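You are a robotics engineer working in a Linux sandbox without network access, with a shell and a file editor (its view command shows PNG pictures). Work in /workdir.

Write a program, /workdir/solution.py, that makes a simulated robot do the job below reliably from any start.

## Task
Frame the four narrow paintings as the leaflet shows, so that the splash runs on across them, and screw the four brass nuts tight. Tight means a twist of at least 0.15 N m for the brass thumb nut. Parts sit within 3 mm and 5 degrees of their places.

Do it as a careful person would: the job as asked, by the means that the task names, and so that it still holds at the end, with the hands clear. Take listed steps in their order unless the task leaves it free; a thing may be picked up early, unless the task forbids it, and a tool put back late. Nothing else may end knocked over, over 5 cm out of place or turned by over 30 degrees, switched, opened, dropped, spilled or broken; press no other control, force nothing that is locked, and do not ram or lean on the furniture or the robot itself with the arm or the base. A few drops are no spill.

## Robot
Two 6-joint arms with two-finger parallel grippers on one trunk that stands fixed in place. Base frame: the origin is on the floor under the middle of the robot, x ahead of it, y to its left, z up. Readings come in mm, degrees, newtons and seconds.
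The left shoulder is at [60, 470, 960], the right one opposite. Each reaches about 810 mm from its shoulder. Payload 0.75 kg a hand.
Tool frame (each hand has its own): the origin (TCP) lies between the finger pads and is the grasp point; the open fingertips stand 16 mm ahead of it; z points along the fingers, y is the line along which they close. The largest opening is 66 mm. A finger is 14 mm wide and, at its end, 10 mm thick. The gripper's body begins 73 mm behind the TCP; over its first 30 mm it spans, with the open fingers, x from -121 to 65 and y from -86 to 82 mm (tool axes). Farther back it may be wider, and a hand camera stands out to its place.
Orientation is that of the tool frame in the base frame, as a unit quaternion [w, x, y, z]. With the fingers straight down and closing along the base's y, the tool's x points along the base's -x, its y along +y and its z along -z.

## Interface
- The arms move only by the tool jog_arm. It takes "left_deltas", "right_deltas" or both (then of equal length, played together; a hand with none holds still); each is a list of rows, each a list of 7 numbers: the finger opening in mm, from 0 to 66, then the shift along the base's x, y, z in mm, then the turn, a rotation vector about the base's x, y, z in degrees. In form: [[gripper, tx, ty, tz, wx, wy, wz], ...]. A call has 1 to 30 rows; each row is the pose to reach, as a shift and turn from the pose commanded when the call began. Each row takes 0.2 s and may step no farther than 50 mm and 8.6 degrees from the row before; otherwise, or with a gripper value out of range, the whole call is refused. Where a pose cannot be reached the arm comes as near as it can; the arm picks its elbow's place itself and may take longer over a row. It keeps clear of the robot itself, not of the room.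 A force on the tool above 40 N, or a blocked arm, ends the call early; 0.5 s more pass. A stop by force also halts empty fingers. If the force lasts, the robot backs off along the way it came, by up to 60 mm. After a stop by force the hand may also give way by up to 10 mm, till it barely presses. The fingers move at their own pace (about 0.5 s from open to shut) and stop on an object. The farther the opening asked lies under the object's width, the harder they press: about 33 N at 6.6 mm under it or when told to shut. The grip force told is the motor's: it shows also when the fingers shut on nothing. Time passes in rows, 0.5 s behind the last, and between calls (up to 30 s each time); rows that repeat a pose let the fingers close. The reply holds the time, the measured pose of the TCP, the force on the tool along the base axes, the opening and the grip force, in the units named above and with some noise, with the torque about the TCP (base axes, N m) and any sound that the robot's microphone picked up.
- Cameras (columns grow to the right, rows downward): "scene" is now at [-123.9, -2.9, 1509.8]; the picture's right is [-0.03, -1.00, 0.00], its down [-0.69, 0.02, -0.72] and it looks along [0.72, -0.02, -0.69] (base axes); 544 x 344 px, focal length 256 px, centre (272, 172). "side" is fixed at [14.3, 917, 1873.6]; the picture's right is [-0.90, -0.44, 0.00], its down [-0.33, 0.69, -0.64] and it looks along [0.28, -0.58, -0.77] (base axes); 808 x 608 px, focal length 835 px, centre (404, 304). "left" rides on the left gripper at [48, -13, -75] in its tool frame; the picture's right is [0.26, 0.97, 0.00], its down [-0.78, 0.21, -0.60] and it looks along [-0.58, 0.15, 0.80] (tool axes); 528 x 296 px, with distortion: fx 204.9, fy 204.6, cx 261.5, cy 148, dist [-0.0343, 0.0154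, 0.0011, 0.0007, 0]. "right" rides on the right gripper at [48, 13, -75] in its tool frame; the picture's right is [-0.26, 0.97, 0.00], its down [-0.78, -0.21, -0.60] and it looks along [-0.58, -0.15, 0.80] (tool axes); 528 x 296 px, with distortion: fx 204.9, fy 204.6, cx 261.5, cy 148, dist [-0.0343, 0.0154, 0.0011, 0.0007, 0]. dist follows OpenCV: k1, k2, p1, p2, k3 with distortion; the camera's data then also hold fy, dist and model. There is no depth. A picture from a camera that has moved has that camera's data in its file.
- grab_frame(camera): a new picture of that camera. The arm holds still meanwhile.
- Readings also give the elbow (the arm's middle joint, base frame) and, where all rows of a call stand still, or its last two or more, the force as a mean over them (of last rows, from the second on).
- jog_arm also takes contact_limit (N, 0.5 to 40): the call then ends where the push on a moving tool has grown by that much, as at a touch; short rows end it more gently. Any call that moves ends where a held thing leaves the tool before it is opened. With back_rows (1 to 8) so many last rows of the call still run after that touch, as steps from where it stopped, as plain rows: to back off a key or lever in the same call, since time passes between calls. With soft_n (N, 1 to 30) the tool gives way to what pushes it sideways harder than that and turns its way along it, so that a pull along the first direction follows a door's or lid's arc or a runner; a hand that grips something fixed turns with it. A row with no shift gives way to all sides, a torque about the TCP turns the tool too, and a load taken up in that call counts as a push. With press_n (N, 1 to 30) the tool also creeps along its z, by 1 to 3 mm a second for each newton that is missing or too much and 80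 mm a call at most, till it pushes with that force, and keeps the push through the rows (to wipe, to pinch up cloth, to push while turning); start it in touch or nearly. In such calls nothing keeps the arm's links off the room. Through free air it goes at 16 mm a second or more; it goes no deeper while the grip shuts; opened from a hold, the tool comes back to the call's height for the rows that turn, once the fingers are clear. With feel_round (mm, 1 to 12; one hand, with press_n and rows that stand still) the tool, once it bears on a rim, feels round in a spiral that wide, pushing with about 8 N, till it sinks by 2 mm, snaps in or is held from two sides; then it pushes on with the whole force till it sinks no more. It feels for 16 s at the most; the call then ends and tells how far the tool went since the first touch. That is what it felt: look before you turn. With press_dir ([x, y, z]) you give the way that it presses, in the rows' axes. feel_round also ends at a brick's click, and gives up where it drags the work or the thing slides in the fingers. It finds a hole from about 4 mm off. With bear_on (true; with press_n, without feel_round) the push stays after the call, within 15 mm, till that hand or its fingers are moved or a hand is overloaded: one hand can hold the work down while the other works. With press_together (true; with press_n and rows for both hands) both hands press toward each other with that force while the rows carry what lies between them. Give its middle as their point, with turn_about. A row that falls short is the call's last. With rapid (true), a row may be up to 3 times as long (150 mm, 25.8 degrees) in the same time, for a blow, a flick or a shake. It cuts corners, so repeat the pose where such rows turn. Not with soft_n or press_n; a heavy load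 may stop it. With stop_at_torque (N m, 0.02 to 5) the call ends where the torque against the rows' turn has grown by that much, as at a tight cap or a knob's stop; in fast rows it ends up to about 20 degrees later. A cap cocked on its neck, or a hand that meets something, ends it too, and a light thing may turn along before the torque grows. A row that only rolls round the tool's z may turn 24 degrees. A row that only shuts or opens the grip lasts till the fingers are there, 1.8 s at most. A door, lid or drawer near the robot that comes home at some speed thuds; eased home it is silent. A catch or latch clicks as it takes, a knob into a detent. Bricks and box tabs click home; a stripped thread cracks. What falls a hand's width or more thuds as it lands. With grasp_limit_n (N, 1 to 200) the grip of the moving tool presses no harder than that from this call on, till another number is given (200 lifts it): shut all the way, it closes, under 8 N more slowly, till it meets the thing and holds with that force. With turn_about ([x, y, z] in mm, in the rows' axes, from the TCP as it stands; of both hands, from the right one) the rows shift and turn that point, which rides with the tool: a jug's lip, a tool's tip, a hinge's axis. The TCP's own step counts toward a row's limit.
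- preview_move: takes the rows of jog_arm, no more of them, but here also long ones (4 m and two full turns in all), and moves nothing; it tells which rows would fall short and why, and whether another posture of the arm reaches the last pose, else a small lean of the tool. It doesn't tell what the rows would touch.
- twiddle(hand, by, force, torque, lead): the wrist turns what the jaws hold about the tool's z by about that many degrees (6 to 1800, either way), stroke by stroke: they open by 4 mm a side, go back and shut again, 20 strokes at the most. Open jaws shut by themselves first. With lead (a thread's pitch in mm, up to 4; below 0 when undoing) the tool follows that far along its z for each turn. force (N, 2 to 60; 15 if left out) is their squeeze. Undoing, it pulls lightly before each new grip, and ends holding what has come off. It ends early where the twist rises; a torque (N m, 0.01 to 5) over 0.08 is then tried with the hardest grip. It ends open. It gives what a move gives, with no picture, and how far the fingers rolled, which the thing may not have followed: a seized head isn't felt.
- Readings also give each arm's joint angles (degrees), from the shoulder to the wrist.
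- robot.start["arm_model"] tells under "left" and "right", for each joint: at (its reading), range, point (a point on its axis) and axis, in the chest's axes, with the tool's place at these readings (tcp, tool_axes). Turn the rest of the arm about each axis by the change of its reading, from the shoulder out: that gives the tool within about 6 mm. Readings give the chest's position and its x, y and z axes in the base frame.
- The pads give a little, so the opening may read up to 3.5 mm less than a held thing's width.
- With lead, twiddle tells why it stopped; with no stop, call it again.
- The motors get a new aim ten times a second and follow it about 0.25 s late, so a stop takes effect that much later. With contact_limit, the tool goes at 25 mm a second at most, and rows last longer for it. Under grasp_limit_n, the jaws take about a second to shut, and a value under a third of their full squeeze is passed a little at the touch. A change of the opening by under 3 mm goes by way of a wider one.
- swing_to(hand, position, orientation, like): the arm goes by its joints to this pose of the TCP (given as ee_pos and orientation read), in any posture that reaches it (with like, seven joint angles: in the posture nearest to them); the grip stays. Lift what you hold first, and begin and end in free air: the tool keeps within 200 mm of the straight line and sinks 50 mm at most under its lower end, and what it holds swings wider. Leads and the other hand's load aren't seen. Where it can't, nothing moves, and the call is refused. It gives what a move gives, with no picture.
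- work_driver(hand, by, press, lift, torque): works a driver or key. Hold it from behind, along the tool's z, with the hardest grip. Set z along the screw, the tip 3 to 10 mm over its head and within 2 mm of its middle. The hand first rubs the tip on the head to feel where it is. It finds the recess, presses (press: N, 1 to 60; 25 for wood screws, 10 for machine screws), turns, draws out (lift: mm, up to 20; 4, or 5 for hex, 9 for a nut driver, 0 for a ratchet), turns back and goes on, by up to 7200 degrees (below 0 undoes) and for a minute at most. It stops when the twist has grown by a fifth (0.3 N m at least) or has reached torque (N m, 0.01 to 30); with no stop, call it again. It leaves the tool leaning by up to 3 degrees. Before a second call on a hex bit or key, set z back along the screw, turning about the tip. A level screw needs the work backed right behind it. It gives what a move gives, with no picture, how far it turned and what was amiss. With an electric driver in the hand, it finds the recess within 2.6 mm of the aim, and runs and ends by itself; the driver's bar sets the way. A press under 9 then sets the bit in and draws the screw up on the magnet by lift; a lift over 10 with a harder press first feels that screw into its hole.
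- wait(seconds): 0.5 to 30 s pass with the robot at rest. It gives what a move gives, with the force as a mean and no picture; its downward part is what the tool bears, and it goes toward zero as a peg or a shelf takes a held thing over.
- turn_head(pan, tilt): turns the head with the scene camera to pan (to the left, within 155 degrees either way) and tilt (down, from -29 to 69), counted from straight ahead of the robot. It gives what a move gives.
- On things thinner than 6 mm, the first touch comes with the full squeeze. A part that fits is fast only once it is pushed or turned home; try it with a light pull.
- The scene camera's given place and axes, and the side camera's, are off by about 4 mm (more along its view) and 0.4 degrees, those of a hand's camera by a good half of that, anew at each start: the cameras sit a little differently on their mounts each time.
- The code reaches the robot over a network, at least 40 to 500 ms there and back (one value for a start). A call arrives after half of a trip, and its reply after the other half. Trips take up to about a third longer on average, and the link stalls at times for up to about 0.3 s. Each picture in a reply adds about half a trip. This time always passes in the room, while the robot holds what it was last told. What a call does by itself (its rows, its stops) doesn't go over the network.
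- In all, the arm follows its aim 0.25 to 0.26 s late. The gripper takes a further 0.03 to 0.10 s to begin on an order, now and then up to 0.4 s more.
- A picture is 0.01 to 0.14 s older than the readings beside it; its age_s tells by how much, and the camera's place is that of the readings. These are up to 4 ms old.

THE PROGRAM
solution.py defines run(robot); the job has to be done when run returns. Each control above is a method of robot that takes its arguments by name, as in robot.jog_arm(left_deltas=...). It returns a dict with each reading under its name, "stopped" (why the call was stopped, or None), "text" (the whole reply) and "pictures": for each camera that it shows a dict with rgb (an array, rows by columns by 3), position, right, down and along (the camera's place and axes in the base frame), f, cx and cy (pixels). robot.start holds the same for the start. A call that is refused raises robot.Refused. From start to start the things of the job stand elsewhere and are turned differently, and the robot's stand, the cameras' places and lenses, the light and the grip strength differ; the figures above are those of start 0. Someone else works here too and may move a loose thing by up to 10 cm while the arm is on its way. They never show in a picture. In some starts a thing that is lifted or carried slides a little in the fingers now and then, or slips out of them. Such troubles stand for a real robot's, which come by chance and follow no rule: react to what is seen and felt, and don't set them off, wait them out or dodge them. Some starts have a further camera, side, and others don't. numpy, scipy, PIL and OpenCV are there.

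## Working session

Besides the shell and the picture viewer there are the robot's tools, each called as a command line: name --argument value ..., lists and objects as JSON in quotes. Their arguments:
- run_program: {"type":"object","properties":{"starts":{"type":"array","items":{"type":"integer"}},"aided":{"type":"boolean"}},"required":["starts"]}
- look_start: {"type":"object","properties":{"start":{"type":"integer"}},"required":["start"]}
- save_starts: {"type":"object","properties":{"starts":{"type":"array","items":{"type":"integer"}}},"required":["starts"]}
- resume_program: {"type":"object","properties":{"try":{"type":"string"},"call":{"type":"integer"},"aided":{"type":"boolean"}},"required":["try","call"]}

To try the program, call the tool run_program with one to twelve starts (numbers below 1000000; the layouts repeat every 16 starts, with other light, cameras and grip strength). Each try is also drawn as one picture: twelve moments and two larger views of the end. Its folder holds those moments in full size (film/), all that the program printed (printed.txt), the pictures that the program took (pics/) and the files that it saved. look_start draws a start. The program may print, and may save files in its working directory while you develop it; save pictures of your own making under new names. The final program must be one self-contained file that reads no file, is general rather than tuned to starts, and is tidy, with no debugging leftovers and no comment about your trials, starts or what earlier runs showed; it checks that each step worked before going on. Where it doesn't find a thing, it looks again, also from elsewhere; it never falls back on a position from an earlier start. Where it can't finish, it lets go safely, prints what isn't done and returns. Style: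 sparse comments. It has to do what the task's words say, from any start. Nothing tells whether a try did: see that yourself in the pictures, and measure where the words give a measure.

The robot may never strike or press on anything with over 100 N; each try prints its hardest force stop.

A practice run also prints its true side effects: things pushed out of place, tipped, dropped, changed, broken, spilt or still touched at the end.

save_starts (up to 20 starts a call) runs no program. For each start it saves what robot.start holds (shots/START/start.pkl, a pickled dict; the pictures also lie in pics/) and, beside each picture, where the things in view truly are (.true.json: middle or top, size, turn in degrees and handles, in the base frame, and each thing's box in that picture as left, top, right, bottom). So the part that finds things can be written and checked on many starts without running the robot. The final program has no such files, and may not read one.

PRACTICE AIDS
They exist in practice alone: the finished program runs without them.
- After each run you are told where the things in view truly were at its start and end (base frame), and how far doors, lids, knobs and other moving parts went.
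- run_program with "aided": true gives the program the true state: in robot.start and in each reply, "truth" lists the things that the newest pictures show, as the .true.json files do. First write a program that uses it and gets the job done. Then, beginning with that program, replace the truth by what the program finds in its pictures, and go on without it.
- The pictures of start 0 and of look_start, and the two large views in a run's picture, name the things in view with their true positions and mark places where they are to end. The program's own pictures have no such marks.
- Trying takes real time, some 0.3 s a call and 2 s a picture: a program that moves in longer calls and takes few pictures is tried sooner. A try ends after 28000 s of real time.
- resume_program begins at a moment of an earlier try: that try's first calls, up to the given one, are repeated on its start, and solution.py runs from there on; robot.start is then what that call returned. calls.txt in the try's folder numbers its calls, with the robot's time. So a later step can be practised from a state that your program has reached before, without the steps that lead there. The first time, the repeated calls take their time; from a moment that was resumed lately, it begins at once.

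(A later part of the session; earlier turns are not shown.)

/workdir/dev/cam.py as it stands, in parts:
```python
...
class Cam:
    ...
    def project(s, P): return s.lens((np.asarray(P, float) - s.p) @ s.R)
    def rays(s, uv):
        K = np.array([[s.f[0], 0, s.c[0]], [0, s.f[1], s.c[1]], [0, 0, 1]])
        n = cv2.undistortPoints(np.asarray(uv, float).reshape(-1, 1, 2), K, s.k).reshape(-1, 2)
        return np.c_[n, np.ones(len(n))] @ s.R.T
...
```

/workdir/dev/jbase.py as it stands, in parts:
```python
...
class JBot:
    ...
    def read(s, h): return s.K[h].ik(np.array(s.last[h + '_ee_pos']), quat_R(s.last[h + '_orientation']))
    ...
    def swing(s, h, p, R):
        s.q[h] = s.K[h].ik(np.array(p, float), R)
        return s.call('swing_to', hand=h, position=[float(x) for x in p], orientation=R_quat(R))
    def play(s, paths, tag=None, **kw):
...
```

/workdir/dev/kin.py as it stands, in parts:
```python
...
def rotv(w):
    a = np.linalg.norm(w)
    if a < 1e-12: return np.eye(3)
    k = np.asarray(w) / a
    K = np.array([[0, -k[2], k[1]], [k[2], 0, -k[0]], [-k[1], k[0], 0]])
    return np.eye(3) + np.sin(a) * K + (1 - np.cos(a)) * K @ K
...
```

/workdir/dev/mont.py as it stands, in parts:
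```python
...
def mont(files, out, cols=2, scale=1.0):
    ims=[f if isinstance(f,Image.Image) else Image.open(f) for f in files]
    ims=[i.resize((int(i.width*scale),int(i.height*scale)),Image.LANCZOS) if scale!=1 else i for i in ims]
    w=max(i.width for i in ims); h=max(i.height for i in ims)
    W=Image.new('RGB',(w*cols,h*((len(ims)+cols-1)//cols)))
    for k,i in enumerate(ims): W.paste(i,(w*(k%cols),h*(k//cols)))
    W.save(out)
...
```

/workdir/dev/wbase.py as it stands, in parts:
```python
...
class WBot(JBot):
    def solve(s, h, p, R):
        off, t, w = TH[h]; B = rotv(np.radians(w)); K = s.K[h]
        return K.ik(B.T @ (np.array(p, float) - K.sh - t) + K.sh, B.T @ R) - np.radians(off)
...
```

```bash
cd /workdir; cat > dev/fitfinger.py <<'E'
import sys,pickle; sys.path.insert(0,'dev')
from kin import *; from cam import *
from scipy import ndimage as ndi; from scipy.optimize import minimize; from PIL import Image; from mont import mont
np.set_printoptions(precision=1,suppress=True)
L=pickle.load(open('runs/007_start0/log.pkl','rb'))
MR={'left':(-31.18,-23.98,72.42),'right':(-25.71,-33.37,100.78)}
ME={'left':((1.39,-.33,-.16),(.09,-.19,.19)),'right':((1.85,1.77,2.08),(.05,-.19,.93))}
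D=[]
for n,kw,r in L:
    if n=='grab_frame' and r['tag'].startswith('fingers'):
        h=kw['camera']; pic=r['pictures'][h]; m=ndi.binary_opening(pic['rgb'].max(2)<85,iterations=2)
        lab,k=ndi.label(m); m=np.isin(lab,[l for l in np.unique(lab[-1]) if l]); 
        lab,k=ndi.label(~m); sz=np.bincount(lab.ravel()); m=~np.isin(lab,[l for l in np.unique(lab[0]) if l])
        D.append((h,pic,r['reading'][h+'_opening'],m))
def pieces(x):
    a,t,b,tb,y0,cx,cz,r,y1,bb,y2,zt=x[:12]
    wedge=[(a,0,zt),(-a,0,zt),(a,t,zt),(-a,t,zt),(b,y0,-45),(b,tb,-45),(-bb,y2,-45),(-bb,tb,-45)]
    kn=[(cx+r*np.cos(u),y,cz+r*np.sin(u)) for u in np.radians([90,45,0,-45]) for y in (y0,y1)]+[(-bb,y2,-45),(-bb,y1,-45),(-bb,y2,-73),(-bb,y1,-73)]
    return np.array(wedge),np.array(kn)
def draw(x,h,pic,g):
    c=Cam(pic); c.p=np.array([47.67,-12.68 if h=='left' else 12.68,-75])+ME[h][0]+(x[12:15] if h=='left' else x[15:18]); c.R=rotv(np.radians(ME[h][1]))@rotv(np.radians(MR[h]))
    m=np.zeros((296*2,528*2),np.uint8)
    for s in (-1,1):
        for P in pieces(x):
            u=c.project((P+[0,g/2,0])*[1,s,1]); cv2.fillConvexPoly(m,cv2.convexHull(np.round((u*2+.5)*16).astype(np.int32)),1,shift=4)
    return cv2.resize(m.astype(np.float32),(528,296),interpolation=cv2.INTER_AREA)
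def f(x): return sum(np.abs(draw(x,h,pic,g)-m)[:270].sum() for h,pic,g,m in D)/8+20*(x[12:]**2).sum()
x=np.r_[6,3,24,25,2,20,-54,11,27,10,2,16,np.zeros(6)]
r=minimize(f,x,method='Powell',options=dict(maxfev=4000,xtol=.05)); x=r.x; print(r.fun,x)
ims=[]
for h,pic,g,m in D:
    a=(255*(pic['rgb']/255)**.55).astype(np.uint8); d=draw(x,h,pic,g)>.5; a[d^ndi.binary_erosion(d)]=(255,0,0); ims.append(Image.fromarray(a))
mont([ims[i] for i in (0,2,3,4,5,7)],'pics/m.png',3)
E
time python dev/fitfinger.py
```

```text
3995.2056531110793 [  4.9   4.4  21.7  26.   19.   17.2 -49.4  10.4  26.8  20.7   6.   21.9
   0.2  -0.    0.5   0.1   0.3   0.1]
real	0m28.288s
user	0m36.801s
sys	0m16.640s
```

View /workdir/pics/m.png

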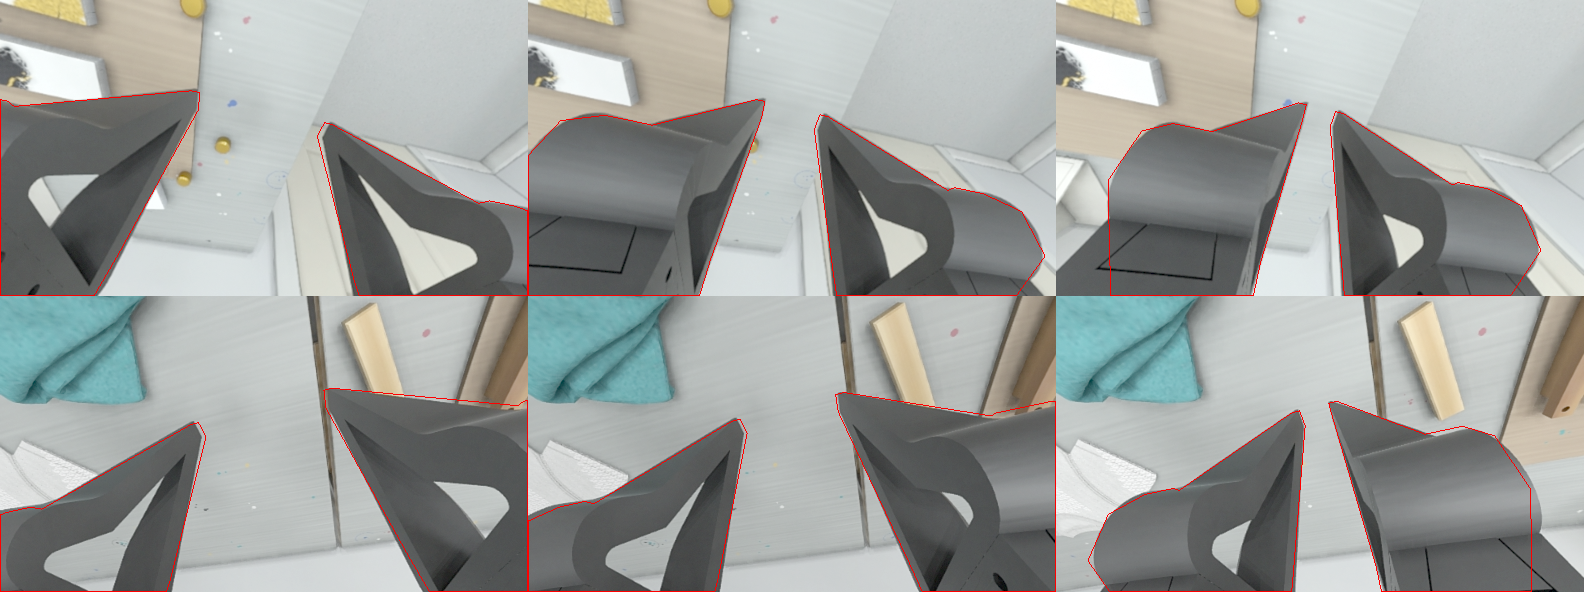

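```bash
cd /workdir; cat > /tmp/a.py <<'E'
import sys,pickle; sys.path.insert(0,'dev')
exec(open('dev/fitfinger.py').read().split('def pieces')[0])
ims=[]
for h,pic,g,m in D:
    if g>60 or g<20:
        a=(255*(pic['rgb']/255)**.55).astype(np.uint8)[80:150,180:350]; ims.append(Image.fromarray(a).resize((170*4,280),Image.BICUBIC))
mont(ims,'pics/m.png',2)
E
python /tmp/a.py
```

```text
(no output)
```

View /workdir/pics/m.png

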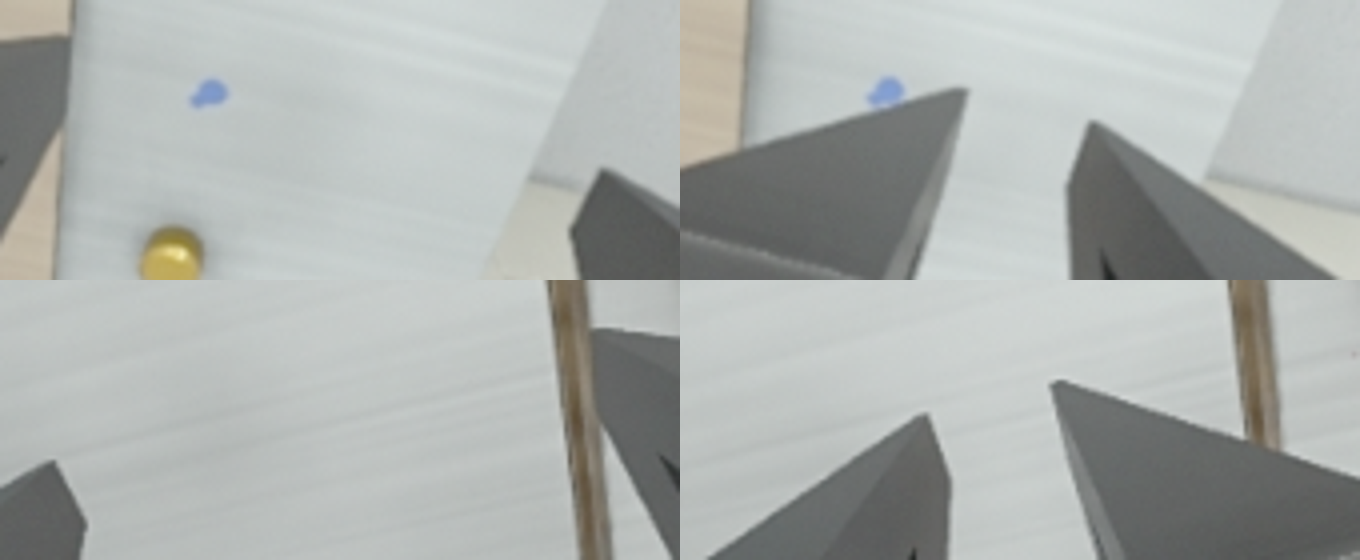

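```bash
cd /workdir; cat > /tmp/a.py <<'E'
import sys,pickle; sys.path.insert(0,'dev')
exec(open('dev/fitfinger.py').read().split('def pieces')[0])
for h,sets in (('left',[(-1,(197.4,88.4),(251.6,101.9)),(1,(330.4,121.6),(282.6,109.6)),(1,(322.1,138.1),(276.4,126.4))]),('right',[(-1,(193.1,124.9),(241.4,112.9)),(-1,(201.4,141.1),(247.4,129.6)),(1,(326.9,91.6),(271.9,105.6))])):
    pic=[d[1] for d in D if d[0]==h][0]
    c=Cam(pic); c.p=np.array([47.67,-12.68 if h=='left' else 12.68,-75])+ME[h][0]; c.R=rotv(np.radians(ME[h][1]))@rotv(np.radians(MR[h]))
    for s,a,b in sets:
        da,db=c.rays([a,b]); o=np.array([0,s*25.5,0])
        t=np.linalg.lstsq(np.c_[da,-db],o,rcond=None)[0]; print(h,s,c.p+t[0]*da-[0,s*33,0])
E
python /tmp/a.py
```

```text
left -1 [ 8.8  0.  15.6]
left 1 [ 8.3  0.5 15.8]
left 1 [-1.6  0.2 14.8]
right -1 [ 8.8  0.4 15.7]
right -1 [-1.1  0.3 15.3]
right 1 [ 8.2  0.4 15.7]
```

```bash
cd /workdir; python - <<'E'
s=open('dev/fitfinger.py').read()
a=s.index('def pieces'); b=s.index('def draw')
s=s[:a]+'''def pieces(x):
    a,t,b,tb,y0,cx,cz,r,y1,bb,y2,zt=x[:12]
    wedge=[(8.6,0,15.7),(-1.4,0,15.7),(8.6,t,15.7),(-1.4,t,15.7),(b,y0,-45),(b,tb,-45),(-bb,y2,-45),(-bb,tb,-45)]
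    kn=[(cx+r*np.cos(u),y,cz+r*np.sin(u)) for u in np.radians([60,20,-20,-60]) for y in (y0,y1)]+[(-bb,y2,-45),(-bb,y1,-45),(-a,y2,-70),(-a,zt,-70),(20,zt,-66)]
    return np.array(wedge),np.array(kn)
'''+s[b:]
s=s.replace("x=np.r_[6,3,24,25,2,20,-54,11,27,10,2,16,np.zeros(6)]","x=np.r_[18,1.5,23.5,25,1,20,-54,11,27,15,1,35,np.zeros(6)]").replace('[:270]','').replace('20*(x[12:]','200*(x[12:]')
s+="\nfor P in pieces(x): print(P.round(1).tolist())\n"
open('dev/fitfinger.py','w').write(s)
E
time python dev/fitfinger.py
```

```text
3878.548944547928 [ 26.9   1.   21.5  25.7  21.2  16.8 -49.4  10.8  26.   22.4   6.1  24.8
   0.    0.1   0.2  -0.1   0.   -0.1]
[[8.6, 0.0, 15.7], [-1.4, 0.0, 15.7], [8.6, 1.0, 15.7], [-1.4, 1.0, 15.7], [21.5, 21.2, -45.0], [21.5, 25.7, -45.0], [-22.4, 6.1, -45.0], [-22.4, 25.7, -45.0]]
[[22.2, 21.2, -40.1], [22.2, 26.0, -40.1], [27.0, 21.2, -45.7], [27.0, 26.0, -45.7], [27.0, 21.2, -53.1], [27.0, 26.0, -53.1], [22.2, 21.2, -58.8], [22.2, 26.0, -58.8], [-22.4, 6.1, -45.0], [-22.4, 26.0, -45.0], [-26.9, 6.1, -70.0], [-26.9, 24.8, -70.0], [20.0, 24.8, -66.0]]
real	0m17.787s
user	0m22.787s
sys	0m10.371s
```

View /workdir/pics/m.png

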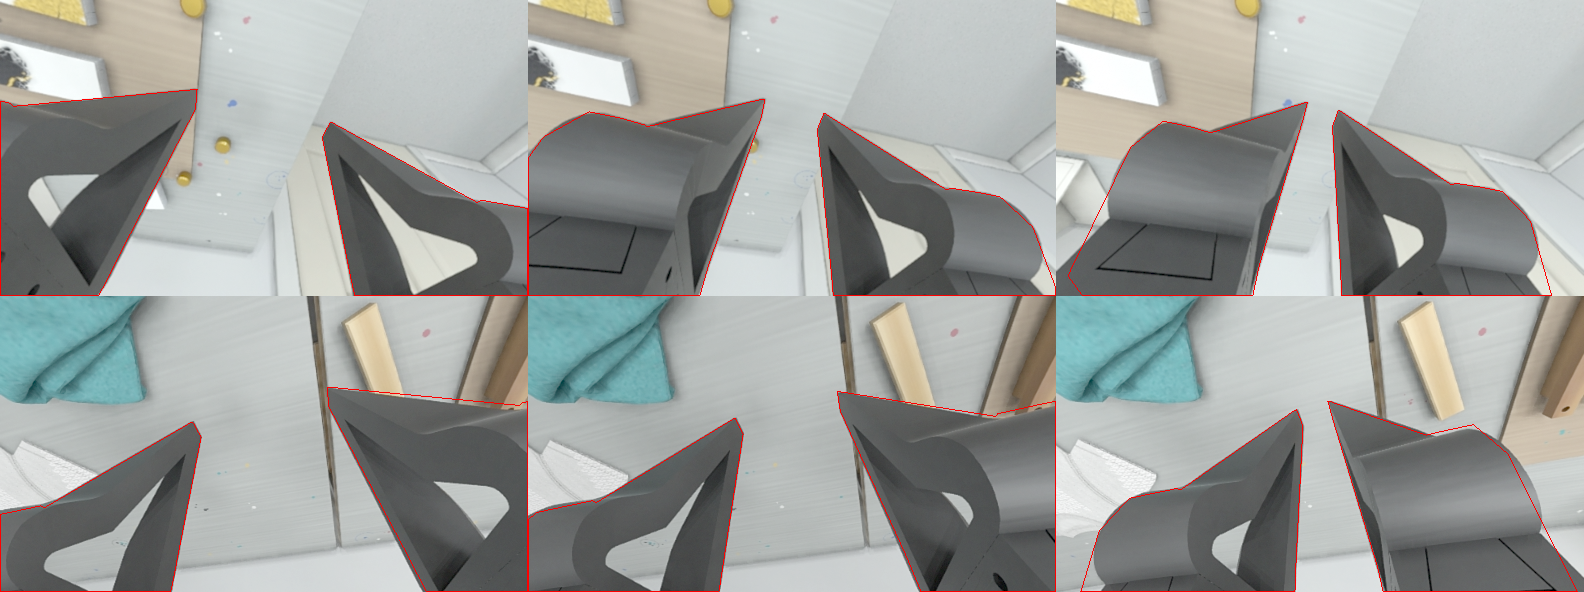

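```bash
mkdir -p /workdir/dev/src; cd /workdir/dev/src
cat > 00_geometry.py <<'E'
"""Frames four paintings: blocks, paintings, long rails, short rails, thumb nuts.

Lengths are in mm and angles in degrees. A pose is a 4 x 4 matrix. A part's frame has its origin
in the middle of its underside and x along its length.
"""
import itertools
from dataclasses import dataclass

import cv2
import numpy as np
from scipy.optimize import least_squares
from scipy.spatial import ConvexHull
from scipy.spatial.transform import Rotation


class Trouble(Exception):
    """A step that did not work."""


# ---------------------------------------------------------------- geometry

def pose(shift=(0, 0, 0), turn=(0, 0, 0)):
    T = np.eye(4)
    T[:3, :3] = cv2.Rodrigues(np.radians(np.asarray(turn, float)))[0]
    T[:3, 3] = shift
    return T


def flat(x, y, z, yaw=0):
    return pose((x, y, z), (0, 0, yaw))


def inv(T):
    out = np.eye(4)
    out[:3, :3] = T[:3, :3].T
    out[:3, 3] = -T[:3, 3] @ T[:3, :3]
    return out


def apply(T, points):
    return np.asarray(points, float) @ T[:3, :3].T + T[:3, 3]


def moved(T, shift):
    return pose(shift) @ T


def raised(T, height):
    return moved(T, (0, 0, height))


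def turned(T, turn):
    """T turned about its own origin, by a rotation vector in the outer axes."""
    out = pose(turn=turn) @ T
    out[:3, 3] = T[:3, 3]
    return out


def rotvec(R):
    return Rotation.from_matrix(R[:3, :3]).as_rotvec(degrees=True)


def gap(A, B):
    """Shift and turn from A to B, in A's axes."""
    D = inv(A) @ B
    return np.r_[D[:3, 3], rotvec(D)]


def yaw_of(T):
    return np.degrees(np.arctan2(T[1, 0], T[0, 0]))


def tilt_of(T):
    return np.degrees(np.arccos(min(abs(T[2, 2]), 1)))


def levelled(T):
    return flat(*T[:3, 3], yaw_of(T))


def unit(v):
    return v / (np.linalg.norm(v, axis=-1, keepdims=True) + 1e-12)


def ramp(value, zero, one):
    return np.clip((value - zero) / (one - zero), 0, 1)


def grid(*axes):
    return np.stack(np.meshgrid(*axes, indexing='ij'), -1).reshape(-1, len(axes)).astype(float)


def span(half, step):
    return np.linspace(-half, half, 2 * int(np.ceil(half / step)) + 1)


E
cat > 10_shapes.py <<'E'
# ---------------------------------------------------------------- the parts

def cuboid(length, width, low, high, x=0, chamfer=0):
    levels = [(0, low), (0, high - chamfer), (chamfer, high)] if chamfer else [(0, low), (0, high)]
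    return np.array([(x + a * (length / 2 - c), b * (width / 2 - c), z)
                     for c, z in levels for a in (-1, 1) for b in (-1, 1)], float)


def lathe(profile, x=0, y=0, sides=16):
    angles = np.arange(sides) * 2 * np.pi / sides
    return np.array([(x + r * np.cos(a), y + r * np.sin(a), z) for r, z in profile for a in angles])


def edge_samples(corners, step=4):
    """Rows of point, tangent, the two faces' normals and the length that the point stands for."""
    hull = ConvexHull(corners)
    normals, rows = hull.equations[:, :3], []
    for i, triangle in enumerate(hull.simplices):
        for k, j in enumerate(hull.neighbors[i]):
            if j > i and normals[i] @ normals[j] < 0.9999:
                a, b = corners[np.delete(triangle, k)]
                length = np.linalg.norm(b - a)
                count = int(np.ceil(length / step))
                rows += [np.r_[a + (n + 0.5) / count * (b - a), (b - a) / length,
                               normals[i], normals[j], length / count] for n in range(count)]
    return np.array(rows)


class Shape:
    """Convex pieces, each with the colour that its outline is sought in (or None)."""

    def __init__(self, *pieces):
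        self.colours = [colour for _, colour in pieces]
        self.boxes = np.array([(corners.min(0), corners.max(0)) for corners, _ in pieces])
        self.length, self.width, self.height = self.boxes[:, 1].max(0) - self.boxes[:, 0].min(0)
        self.edges = []
        for k, (corners, colour) in enumerate(pieces):
            rows = edge_samples(corners)
            if colour == 'canvas':
                rows = rows[rows[:, 2] > self.height - 0.1]
            others = np.delete(self.boxes, k, 0)
            self.edges.append(rows[distance_to(others, rows[:, :3]) > 0.1])

    def outline(self, eye):
        """For each piece the edge samples that bound it as seen from the eye."""
        for k, (rows, colour) in enumerate(zip(self.edges, self.colours)):
            ray = eye - rows[:, :3]
            facing = [(ray * rows[:, n:n + 3]).sum(1) > 0 for n in (6, 9)]
            if colour == 'canvas':
                yield k, rows
            elif colour:
                yield k, rows[facing[0] != facing[1]]

    def hides(self, points, eye, but=None):
        """Which of the points have a piece between them and the eye."""
        boxes = self.boxes if but is None else np.delete(self.boxes, but, 0)
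        ray = unit(eye - points)[:, None, None] + 1e-9
        t = (boxes + [[-0.7], [0.7]] - points[:, None, None]) / ray
        enter, leave = t.min(2).max(2), t.max(2).min(2)
        return ((enter < leave) & (leave > 2.5)).any(1)


def distance_to(boxes, points):
    if not len(boxes):
        return np.full(len(points), np.inf)
    out = np.maximum(boxes[:, 0] - points[:, None], points[:, None] - boxes[:, 1])
    return (np.linalg.norm(np.maximum(out, 0), axis=2) + np.minimum(out.max(2), 0)).min(1)


def rail(length, lap_low):
    laps = [(cuboid(20, 20, lap_low, lap_low + 12, x), 'rail') for x in (10 - length / 2, length / 2 - 10)]
    return Shape((cuboid(length - 40, 20, 0, 24), 'rail'), *laps)


PLATE = 6
ROWS = (97.5, 32.5, -32.5, -97.5)
STUDS = [(x, y) for x in (97, -97) for y in (144.5, -144.5)]
BOARD = Shape((cuboid(214, 309, 0, PLATE), 'dark'),
              *[(lathe([(4, PLATE), (4, 15.5), (2.5, 17)], x, y, 12), 'pale') for x in (-40, 40) for y in ROWS],
              *[(lathe([(3, PLATE), (3, 39)], x, y, 4), None) for x, y in STUDS])
SHAPES = {
    'board': BOARD,
    'block': Shape((cuboid(129, 29, 0, 15, chamfer=1.5), 'pine')),
    'painting': Shape((cuboid(150, 50, 0, 16), 'canvas')),
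    'long rail': rail(309, 0),
    'short rail': rail(214, 12),
    'nut': Shape((lathe([(10.5, 0), (10.5, 14), (8.5, 16)], sides=24), 'brass')),
}

# The mat and the leaflet, from where the board lies at first.
MAT_TOP, MAT_THICKNESS = 746, 6
MAT = np.array([(-140, -450), (230, 450)])


E
cat > 20_vision.py <<'E'
# ---------------------------------------------------------------- seeing

FINGER = [
    np.array([(8.6, 0, 15.7), (-1.4, 0, 15.7), (8.6, 1, 15.7), (-1.4, 1, 15.7), (21.5, 21, -45),
              (21.5, 25.7, -45), (-22.4, 6, -45), (-22.4, 25.7, -45)]),
    np.array([(x, y, z) for x, z in ((22.2, -40), (27, -45.7), (27, -53), (22.2, -59)) for y in (21, 26.5)]
             + [(x, y, z) for x, z in ((-22.4, -45), (-27, -70)) for y in (6, 26)] + [(20, 25, -66)]),
]


class View:
    """A picture, the pose of its camera and what is hidden in it."""

    def __init__(self, picture, camera=None):
        self.rgb = picture['rgb'].astype(np.float32)
        self.focal = np.array([picture['f'], picture.get('fy', picture['f'])])
        self.centre = np.array([picture['cx'], picture['cy']])
        self.lens = picture.get('dist', np.zeros(5))
        if camera is None:
            camera = pose(picture['position'])
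            axes = np.transpose([picture['right'], picture['down'], picture['along']])
            camera[:3, :3] = Rotation.from_matrix(axes).as_matrix()
        self.camera = camera
        self.free = np.zeros(self.rgb.shape[:2], np.float32)
        self.free[2:-2, 2:-2] = 1
        self.smooth = cv2.GaussianBlur(self.rgb, (0, 0), 0.6)
        self.colours = {}

    @property
    def eye(self):
        return self.camera[:3, 3]

    def project(self, points):
        P = (points - self.eye) @ self.camera[:3, :3]
        depth = np.maximum(P[..., 2], 1e-3)
        x, y = np.clip(P[..., 0] / depth, -9, 9), np.clip(P[..., 1] / depth, -9, 9)
        k1, k2, p1, p2, k3 = self.lens
        r2 = np.minimum(x * x + y * y, 4)
        gain = 1 + r2 * (k1 + r2 * (k2 + r2 * k3))
        return np.stack([x * gain + 2 * p1 * x * y + p2 * (r2 + 2 * x * x),
                         y * gain + 2 * p2 * x * y + p1 * (r2 + 2 * y * y)], -1) * self.focal + self.centre

    @staticmethod
    def read(image, pixels):
        uv = pixels.reshape(-1, 2).astype(np.float32)
        padded = np.zeros((-(-(len(uv) + 1) // 512) * 512, 2), np.float32)
        padded[:len(uv)] = uv
        values = cv2.remap(image, padded.reshape(-1, 512, 2), None, cv2.INTER_LINEAR)
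        return values.reshape(-1, *image.shape[2:])[:len(uv)].reshape(pixels.shape[:-1] + image.shape[2:])

    def sees(self, points):
        return self.read(self.free, self.project(points)) > 0.99

    def cover(self, solids, margin):
        mask = np.zeros(self.free.shape, np.uint8)
        for corners in solids:
            cv2.fillConvexPoly(mask, cv2.convexHull(np.round(self.project(corners)).astype(np.int32)), 1)
        self.free[cv2.dilate(mask, cv2.getStructuringElement(cv2.MORPH_ELLIPSE, (2 * margin + 1,) * 2)) > 0] = 0

    def cover_fingers(self, tool, opening, margin):
        self.cover([apply(tool, (piece + (0, opening / 2, 0)) * (1, side, 1))
                    for piece in FINGER for side in (-1, 1)], margin)

    def sort_colours(self, ground):
        """Rates each pixel for each material, against the mat's colour at the ground points."""
        log = np.log(self.smooth + 4)
        tone = np.dstack([log[..., 0] - log[..., 1], log[..., 1] - log[..., 2], log[..., 1]])
        samples = self.read(tone, self.project(ground[self.sees(ground)]))
        self.mat = np.median(samples[samples[:, 2] >= np.percentile(samples[:, 2], 85) - 0.5], 0)
        red, yellow, light = np.moveaxis(tone - self.mat, 2, 0).astype(np.float32)
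        dark = ramp(light, -0.35, -0.85) * ramp(red + yellow, 0.15, -0.05)
        self.colours = {'dark': dark, 'pale': 1 - dark}

    def find_edges(self, pixels, normals, colour, radius):
        """Along each normal: where the colour ends, and how sure that is."""
        steps = np.arange(-radius - 2, radius + 2.1, 0.5)
        line = pixels[:, None] + steps[:, None] * normals[:, None]
        rgb, share = self.read(self.smooth, line), self.read(self.colours[colour], line)
        slope = np.linalg.norm(rgb[:, 5:-3] - rgb[:, 3:-5], axis=2)
        slope *= self.read(self.free, line[:, 4:-4])
        fall = np.clip(share[:, :-8] - share[:, 8:], 0, 1)
        peak = (slope[:, 1:-1] >= slope[:, :-2]) & (slope[:, 1:-1] > slope[:, 2:])
        merit = peak * (np.minimum(slope, 30) ** 0.5 * (0.1 + fall) / (1 + (steps[4:-4] / radius) ** 2))[:, 1:-1]
        row, best = np.arange(len(line)), merit.argmax(1) + 1
        a, b, c = (slope[row, best + k] for k in (-1, 0, 1))
        offset = steps[best + 4] + 0.25 * np.clip((c - a) / (2 * b - a - c + 1e-6), -1, 1)
        return offset, peak[row, best - 1] * ramp(b, 2, 10) * ramp(fall[row, best], -0.15, 0.35)


@dataclass
class Fit:
    pose: np.ndarray
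    information: np.ndarray
    match: float
    seen: float


def fit(view, members, guess, sigma, radii=(4, 2, 2), others=()):
    """Fits a rigid group of (shape, pose in the group) to the edges in the picture.

    sigma is the doubt about the guess in its own axes; others are (shape, pose) that may hide it.
    """
    T, prior = guess, np.diag(1 / np.square(sigma))
    nudges = [pose(d[:3], d[3:]) for d in 0.01 * np.eye(6)]
    for radius in radii:
        points, normals, goals, weights, lengths = trace(view, members, T, radius, others)
        if len(points) < 4:
            return Fit(guess, np.zeros((6, 6)), 0, 0)
        across = lambda X: (view.project(apply(X, points)) * normals).sum(1)
        for scale in (radius, radius / 2, radius / 3, radius / 3):
            now = across(T)
            slopes = np.transpose([across(T @ nudge) - now for nudge in nudges]) / 0.01
            weighted = slopes.T * weights * lengths / 5 / (1 + ((goals - now) / scale) ** 2) ** 2
            information = weighted @ slopes / 0.7 ** 2
            step = np.linalg.solve(information + prior, weighted @ (goals - now) / 0.7 ** 2 - prior @ gap(guess, T))
            T = T @ pose(step[:3], step[3:])
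    hit = ramp(weights, 0.05, 0.3) * ramp(abs(goals - across(T)), 1.5, 0.7)
    return Fit(T, information, np.average(hit, weights=lengths), lengths.sum())


def trace(view, members, T, radius, others):
    """The group's visible outline points, and where the picture has an edge near each."""
    placed = [(shape, T @ place) for shape, place in members]
    eyes = [apply(inv(X), view.eye) for _, X in placed + list(others)]
    rows = [np.zeros((0, 8))]
    for n, (shape, X) in enumerate(placed):
        pieces = list(shape.outline(eyes[n]))
        edges = np.vstack([e[~shape.hides(e[:, :3], eyes[n], but=k)] for k, e in pieces])
        colours = np.concatenate([np.repeat(shape.colours[k], (~shape.hides(e[:, :3], eyes[n], but=k)).sum())
                                  for k, e in pieces])
        points = apply(X, edges[:, :3])
        keep = view.sees(points)
        for m, (other, Y) in enumerate(placed + list(others)):
            if m != n:
                keep[keep] = ~other.hides(apply(inv(Y), points[keep]), eyes[m])
        for colour in set(colours[keep]):
            e, P = edges[keep & (colours == colour)], points[keep & (colours == colour)]
            pixels = view.project(P)
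            along = (view.project(P + 0.1 * e[:, 3:6] @ X[:3, :3].T) - pixels) / 0.1
            outward = e[:, 6:9] + e[:, 9:12]
            if colour == 'canvas':
                outward[:, 2] = 0
            normals = unit(along[:, ::-1] * (1, -1))
            normals *= np.sign(((view.project(P + 0.1 * outward @ X[:3, :3].T) - pixels) * normals).sum(1))[:, None]
            offsets, weights = view.find_edges(pixels, normals, colour, radius)
            lengths = np.minimum(np.linalg.norm(along, axis=1) * e[:, 12], 6)
            rows.append(np.c_[apply(inv(T), P), normals, (pixels * normals).sum(1) + offsets, weights, lengths])
    rows = np.vstack(rows)
    return rows[:, :3], rows[:, 3:5], rows[:, 5], rows[:, 6], rows[:, 7]


def rim(kind, inset):
    """Points round a part's ground plan, with their outward normals and the part's span in z."""
    shape = SHAPES[kind]
    if kind == 'nut':
        normals = lathe([(1, 0)], sides=12)[:, :2]
        points = normals * shape.width / 2
    else:
        half = np.array([shape.length, shape.width]) / 2
        sides = [(x, s * half[1], 0, s) for x in np.linspace(6 - half[0], half[0] - 6, 11) for s in (-1, 1)]
        across = np.linspace(6 - half[1], half[1] - 6, 9 if kind == 'board' else 3)
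        table = np.array(sides + [(s * half[0], y, s, 0) for y in across for s in (-1, 1)])
        points, normals = table[:, :2], table[:, 2:]
    boxes = shape.boxes[:1] if kind == 'board' else shape.boxes
    under = [boxes[np.argmin([distance_to(b[None, :, :2], p[None])[0] for b in boxes])] for p in points]
    return points - inset * normals, normals, np.array(under)[:, :, 2]


def rate(view, kind, places, margin):
    """How well each place (x, y, z, yaw) has the kind's colour inside and not around it.

    Returns that score, about -1 to 1, and the share of the outline that is in sight.
    """
    places = np.asarray(places, np.float32)
    colour = view.colours[SHAPES[kind].colours[0]]
    cos, sin = np.cos(np.radians(places[:, 3:])), np.sin(np.radians(places[:, 3:]))
    spin = lambda v: np.stack([cos * v[:, 0] - sin * v[:, 1], sin * v[:, 0] + cos * v[:, 1]], -1)
    inner, normals, heights = rim(kind, min(margin, SHAPES[kind].width / 3))
    inner, outer = (places[:, None, :2] + spin(p) for p in (inner, rim(kind, -margin)[0]))
    near = (spin(normals) * (view.eye[:2] - outer)).sum(-1) > 0
    inside = view.project(np.dstack([inner, places[:, 2:3] + heights[:, 1]]))
    outside = view.project(np.dstack([outer, places[:, 2:3] + np.where(near, heights[:, 0], heights[:, 1])]))
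    seen_in, seen_out = view.read(view.free, inside), view.read(view.free, outside)
    filled = (view.read(colour, inside) * seen_in).sum(1) / (seen_in.sum(1) + 1)
    spilt = (view.read(colour, outside) * seen_out).sum(1) / (seen_out.sum(1) + 1)
    return filled - spilt, np.minimum(seen_in.mean(1), seen_out.mean(1))


E
cat > 30_arm.py <<'E'
# ---------------------------------------------------------------- the arms

DOWN = pose(turn=(0, 180, 0))
UPPER_ARM, FOREARM, HAND = np.array([59.55, 0, 300]), 300, 199.7
REACH = 598
JOINT_RANGE = np.array([(-170, 170), (-100, 67), (20, 170), (-100, 100), (15, 122), (-171, 171)])
MOUNT = {'left': pose((47.67, -12.68, -75), (-31.18, -23.98, 72.42)),
         'right': pose((47.67, 12.68, -75), (-25.71, -33.37, 100.78))}
# Doubt about the joint zeros, the arm's stand (shift, turn) and the camera's mount (shift, turn).
DOUBT = np.array([0.7, 0.7, 0.7, 3.5, 3.5, 3.5, 8, 8, 6, 0.4, 0.4, 0.7, 1.5, 1.5, 1.5, 0.25, 0.25, 0.25])


def orientation(quaternion):
    w, x, y, z = quaternion
    return Rotation.from_quat([x, y, z, w]).as_rotvec(degrees=True)


class Arm:
    """One arm. `error` maps its readings to true poses; `aim` is the commanded joint angles."""

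    def __init__(self, robot, side):
        self.robot, self.side = robot, side
        self.sign = 1 if side == 'left' else -1
        self.shoulder = np.array([60, 470 * self.sign, 960.0])
        self.error = np.zeros(len(DOUBT))
        self.grip = 66
        self.take(robot.start)
        self.aim = None

    def chain(self, q):
        s = self.sign
        return (pose(self.shoulder, (0, 0, -s * q[0])) @ pose(turn=(0, q[1], 0))
                @ pose(UPPER_ARM, (0, q[2] - 90, 0)) @ pose((FOREARM, 0, 0), (-s * q[3], 0, 0))
                @ pose(turn=(0, q[4], 0)) @ pose(turn=(-s * q[5], 0, 0)) @ pose((HAND, 0, 0), (0, 90, 0)))

    def unchain(self, T):
        wrist = T[:3, 3] - HAND * T[:3, 2] - self.shoulder
        a, b = np.linalg.norm(UPPER_ARM), FOREARM
        d = min(np.linalg.norm(wrist), a + b - 0.5)
        bend = np.arctan2(UPPER_ARM[0], UPPER_ARM[2])
        rise = np.arctan2(wrist[2], np.hypot(*wrist[:2])) + np.arccos((a * a + d * d - b * b) / (2 * a * d))
        pan, lift, elbow = np.degrees([np.arctan2(wrist[1], wrist[0]), np.pi / 2 - rise - bend,
                                       np.pi - np.arccos((a * a + b * b - d * d) / (2 * a * b)) + bend])
        M = inv(pose(turn=(0, 0, pan)) @ pose(turn=(0, lift + elbow - 90, 0))) @ T @ pose(turn=(0, -90, 0))
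        roll, pitch, spin = np.degrees([np.arctan2(M[1, 0], -M[2, 0]), np.arccos(np.clip(M[0, 0], -1, 1)),
                                        np.arctan2(M[0, 1], M[0, 2])])
        return np.array([-self.sign * pan, lift, elbow, -self.sign * roll, pitch, -self.sign * spin])

    def stand(self, error):
        return pose(self.shoulder + error[6:9], error[9:12]) @ pose(-self.shoulder)

    def tool_at(self, q, error):
        return self.stand(error) @ self.chain(q + error[:6])

    def camera_at(self, q, error):
        return self.tool_at(q, error) @ turned(moved(MOUNT[self.side], error[12:15]), error[15:])

    @property
    def tool(self):
        return self.tool_at(self.q, self.error)

    def joints(self, T):
        return self.unchain(inv(self.stand(self.error)) @ T) - self.error[:6]

    def stretch(self, T):
        return np.linalg.norm(T[:3, 3] - HAND * T[:3, 2] - self.shoulder - self.error[6:9])

    def reaches(self, T, spare=0):
        if self.stretch(T) > REACH - spare:
            return False
        q = self.joints(T)
        return bool(np.all((q > JOINT_RANGE[:, 0] + spare / 2) & (q < JOINT_RANGE[:, 1] - spare / 2)))

    def within_reach(self, T):
        """T, drawn level toward the shoulder as far as need be."""
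        back = np.r_[unit((self.shoulder - T[:3, 3] + HAND * T[:3, 2])[:2]), 0]
        for _ in range(200):
            if self.stretch(T) <= REACH:
                break
            T = moved(T, 2 * back)
        return T

    def take(self, reply):
        """Takes in a reply; the rounded joint angles and tool pose together give finer angles."""
        coarse = np.delete(reply[self.side + '_joint angles'], 2)
        read = pose(reply[self.side + '_ee_pos'], orientation(reply[self.side + '_orientation']))
        scale = np.array([0.1, 0.1, 0.1, 0.05, 0.05, 0.05])
        miss = lambda q: np.r_[gap(read, self.chain(q)) / scale, (q - coarse) / 0.04]
        slopes = np.transpose([miss(coarse + d) - miss(coarse) for d in 0.01 * np.eye(6)]) / 0.01
        self.q = coarse - np.linalg.lstsq(slopes, miss(coarse), rcond=None)[0]
        self.opening = reply[self.side + '_opening']
        self.reply = reply

    def play(self, q):
        """Where gravity leaves each joint from its aim, and how far friction holds it either way."""
        radius = np.hypot(*(apply(self.chain(q), (0, 0, -HAND)) - self.shoulder)[:2]) - 280
        low = np.array([-0.18, radius / 700, -0.2, -0.25, -0.25, -0.28])
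        high = np.array([0.18, 1.7 + radius / 225, 0.88, 0.25, 0.25, 0.28])
        return (low + high) / 2, (high - low) / 2

    def send(self, aims, **options):
        while aims:
            start, rows = self.chain(self.aim), []
            for q in aims[:30]:
                T = self.chain(q)
                if rows and abs(q - self.aim).max() > 110:
                    break
                rows.append([float(v) for v in (self.grip, *(T - start)[:3, 3], *rotvec(T @ inv(start)))])
            self.aim, aims = aims[len(rows) - 1], aims[len(rows):]
            self.take(self.robot.jog_arm(**{self.side + '_deltas': rows}, rapid=True, **options))
            if self.reply['stopped'] or 'out of reach' in self.reply['text']:
                self.aim = self.q - self.play(self.q)[0]
                return False
        return True

    def path(self, start, goal, step):
        """Joint angles along the straight line between two postures, easing out."""
        A, B = self.tool_at(start, self.error), self.tool_at(goal, self.error)
        count = max(np.linalg.norm((B - A)[:3, 3]) / step, (abs(goal - start) / (6, 6, 9, 10, 10, 14)).max(), 1.1)
        count = int(np.ceil(count))
        lean = np.cross(A[:3, 2], B[:3, 2])
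        lean = unit(lean) * np.degrees(np.arctan2(np.linalg.norm(lean), A[:3, 2] @ B[:3, 2]))
        for t in np.arange(1, count + 1) / count:
            t *= 1.5 - 0.5 * t * t
            q = self.joints(moved(turned(A, t * lean), t * (B - A)[:3, 3]))
            yield np.r_[q[:5], start[5] + t * (goal[5] - start[5])]

    def move(self, *poses, step=40):
        """Straight through the poses, aiming off against gravity and friction."""
        postures = [self.q] + [self.joints(T) for T in poses]
        route = [q for a, b in zip(postures, postures[1:]) for q in self.path(a, b, step)]
        aims, last, way = [], self.q, np.zeros(6)
        for q in route + route[-1:]:
            going = abs(q - last) > 0.04
            way, last = np.where(going, np.sign(q - last), way), np.where(going, q, last)
            sag, friction = self.play(q)
            aims.append(q - sag + way * friction)
        return self.send(aims + [route[-1] - sag])

    def swing(self, T):
        """Goes by the joints, in free air; after it the commanded pose is known exactly."""
        q = self.joints(T)
        self.aim = q - self.play(q)[0]
        goal = self.chain(self.aim)
        x, y, z, w = Rotation.from_matrix(goal[:3, :3]).as_quat()
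        self.take(self.robot.swing_to(hand=self.side, position=goal[:3, 3].tolist(),
                                      orientation=[float(v) for v in (w, x, y, z)],
                                      like=np.insert(self.aim, 2, 0).tolist()))

    def set_grip(self, opening):
        self.grip = opening
        self.send([self.aim] * 2)

    def look(self, margin=4):
        view = View(self.robot.grab_frame(camera=self.side)['pictures'][self.side],
                    self.camera_at(self.q, self.error))
        view.cover_fingers(self.tool, self.opening, margin)
        return view


E
cd /workdir; python - <<'E'
import glob,pickle
exec(''.join(open(f).read() for f in sorted(glob.glob('dev/src/*.py'))))
class R: pass
for s in range(16):
    r=R(); r.start=pickle.load(open(f'shots/{s}/start.pkl','rb'))
    o=[]
    for h in ('left','right'):
        a=Arm(r,h); T=pose(r.start[h+'_ee_pos'],orientation(r.start[h+'_orientation']))
        o+=[abs(gap(T,a.chain(a.q))).max(), abs(a.unchain(a.chain(a.q))-a.q).max(), *T[:3,3]]
    print(s,np.round(o,2).tolist(), r.start['head pan, tilt'], r.start['pictures']['scene']['position'], r.start['pictures']['left']['f'])
E
```

```text
0 [0.04, 0.0, 356.4, 219.5, 1072.1, 0.12, 0.0, 283.6, -60.8, 1071.0] [-2.0, 43.9] [-123.9   -2.9 1509.8] 204.9
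1 [0.07, 0.0, 331.5, 124.9, 1026.9, 0.06, 0.0, 318.3, -154.9, 1040.1] [-2.7, 57.9] [-137.4   -3.4 1491. ] 204.9
2 [0.07, 0.0, 327.5, 133.7, 1018.7, 0.05, 0.0, 388.4, -154.8, 955.2] [-4.0, 47.1] [-126.8   -5.6 1505.2] 204.9
3 [0.1, 0.0, 335.5, 113.3, 993.7, 0.04, 0.0, 306.6, -178.3, 1083.9] [-1.3, 41.9] [-122.5   -1.9 1512.6] 204.9
4 [0.09, 0.0, 373.2, 188.2, 989.2, 0.06, 0.0, 277.5, -83.8, 1057.4] [2.5, 46.5] [-126.1    3.5 1506.1] 204.9
5 [0.07, 0.0, 328.2, 133.5, 1005.4, 0.03, 0.0, 333.6, -119.0, 1017.2] [-11.3, 63.0] [-144.5  -12.5 1485.1] 204.9
6 [0.08, 0.0, 324.7, 142.3, 1026.1, 0.03, 0.0, 332.7, -120.4, 1017.6] [-2.4, 58.7] [-138.3   -2.9 1490. ] 204.9
7 [0.06, 0.0, 324.8, 142.1, 1058.7, 0.06, 0.0, 331.1, -124.9, 1018.6] [-9.1, 52.5] [-132.6  -11.9 1497.8] 204.9
8 [0.07, 0.0, 288.1, 35.3, 1060.3, 0.1, 0.0, 475.4, -321.2, 988.3] [0.2, 41.5] [-1.2210e+02  4.0000e-01  1.5132e+03] 204.9
9 [0.09, 0.0, 272.5, 99.1, 1060.3, 0.12, 0.0, 372.7, -189.8, 1010.7] [1.2, 55.2] [-134.4    1.5 1494.3] 204.9
10 [0.1, 0.0, 363.0, 208.0, 1033.8, 0.05, 0.0, 339.3, -100.5, 1002.2] [6.8, 48.5] [-128.3    9.3 1503.2] 204.9
11 [0.11, 0.0, 317.1, 157.1, 1057.9, 0.11, 0.0, 337.3, -104.8, 977.5] [9.3, 52.7] [-132.8   12.1 1497.6] 204.9
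12 [0.06, 0.0, 282.9, 64.5, 1082.3, 0.03, 0.0, 364.4, -258.9, 1081.1] [2.8, 56.9] [-136.2    3.5 1492.3] 204.9
13 [0.06, 0.0, 319.8, 153.6, 1043.6, 0.09, 0.0, 330.6, -127.0, 1034.5] [2.7, 47.8] [-127.3    3.7 1504.2] 204.9
14 [0.03, 0.0, 322.4, 146.2, 1002.5, 0.06, 0.0, 320.7, -149.8, 1052.4] [-2.2, 39.9] [-121.1   -3.3 1515.7] 204.9
15 [0.04, 0.0, 358.8, 215.3, 1019.2, 0.06, 0.0, 340.5, -95.8, 1037.0] [3.5, 51.4] [-130.7    4.6 1499.3] 204.9
```

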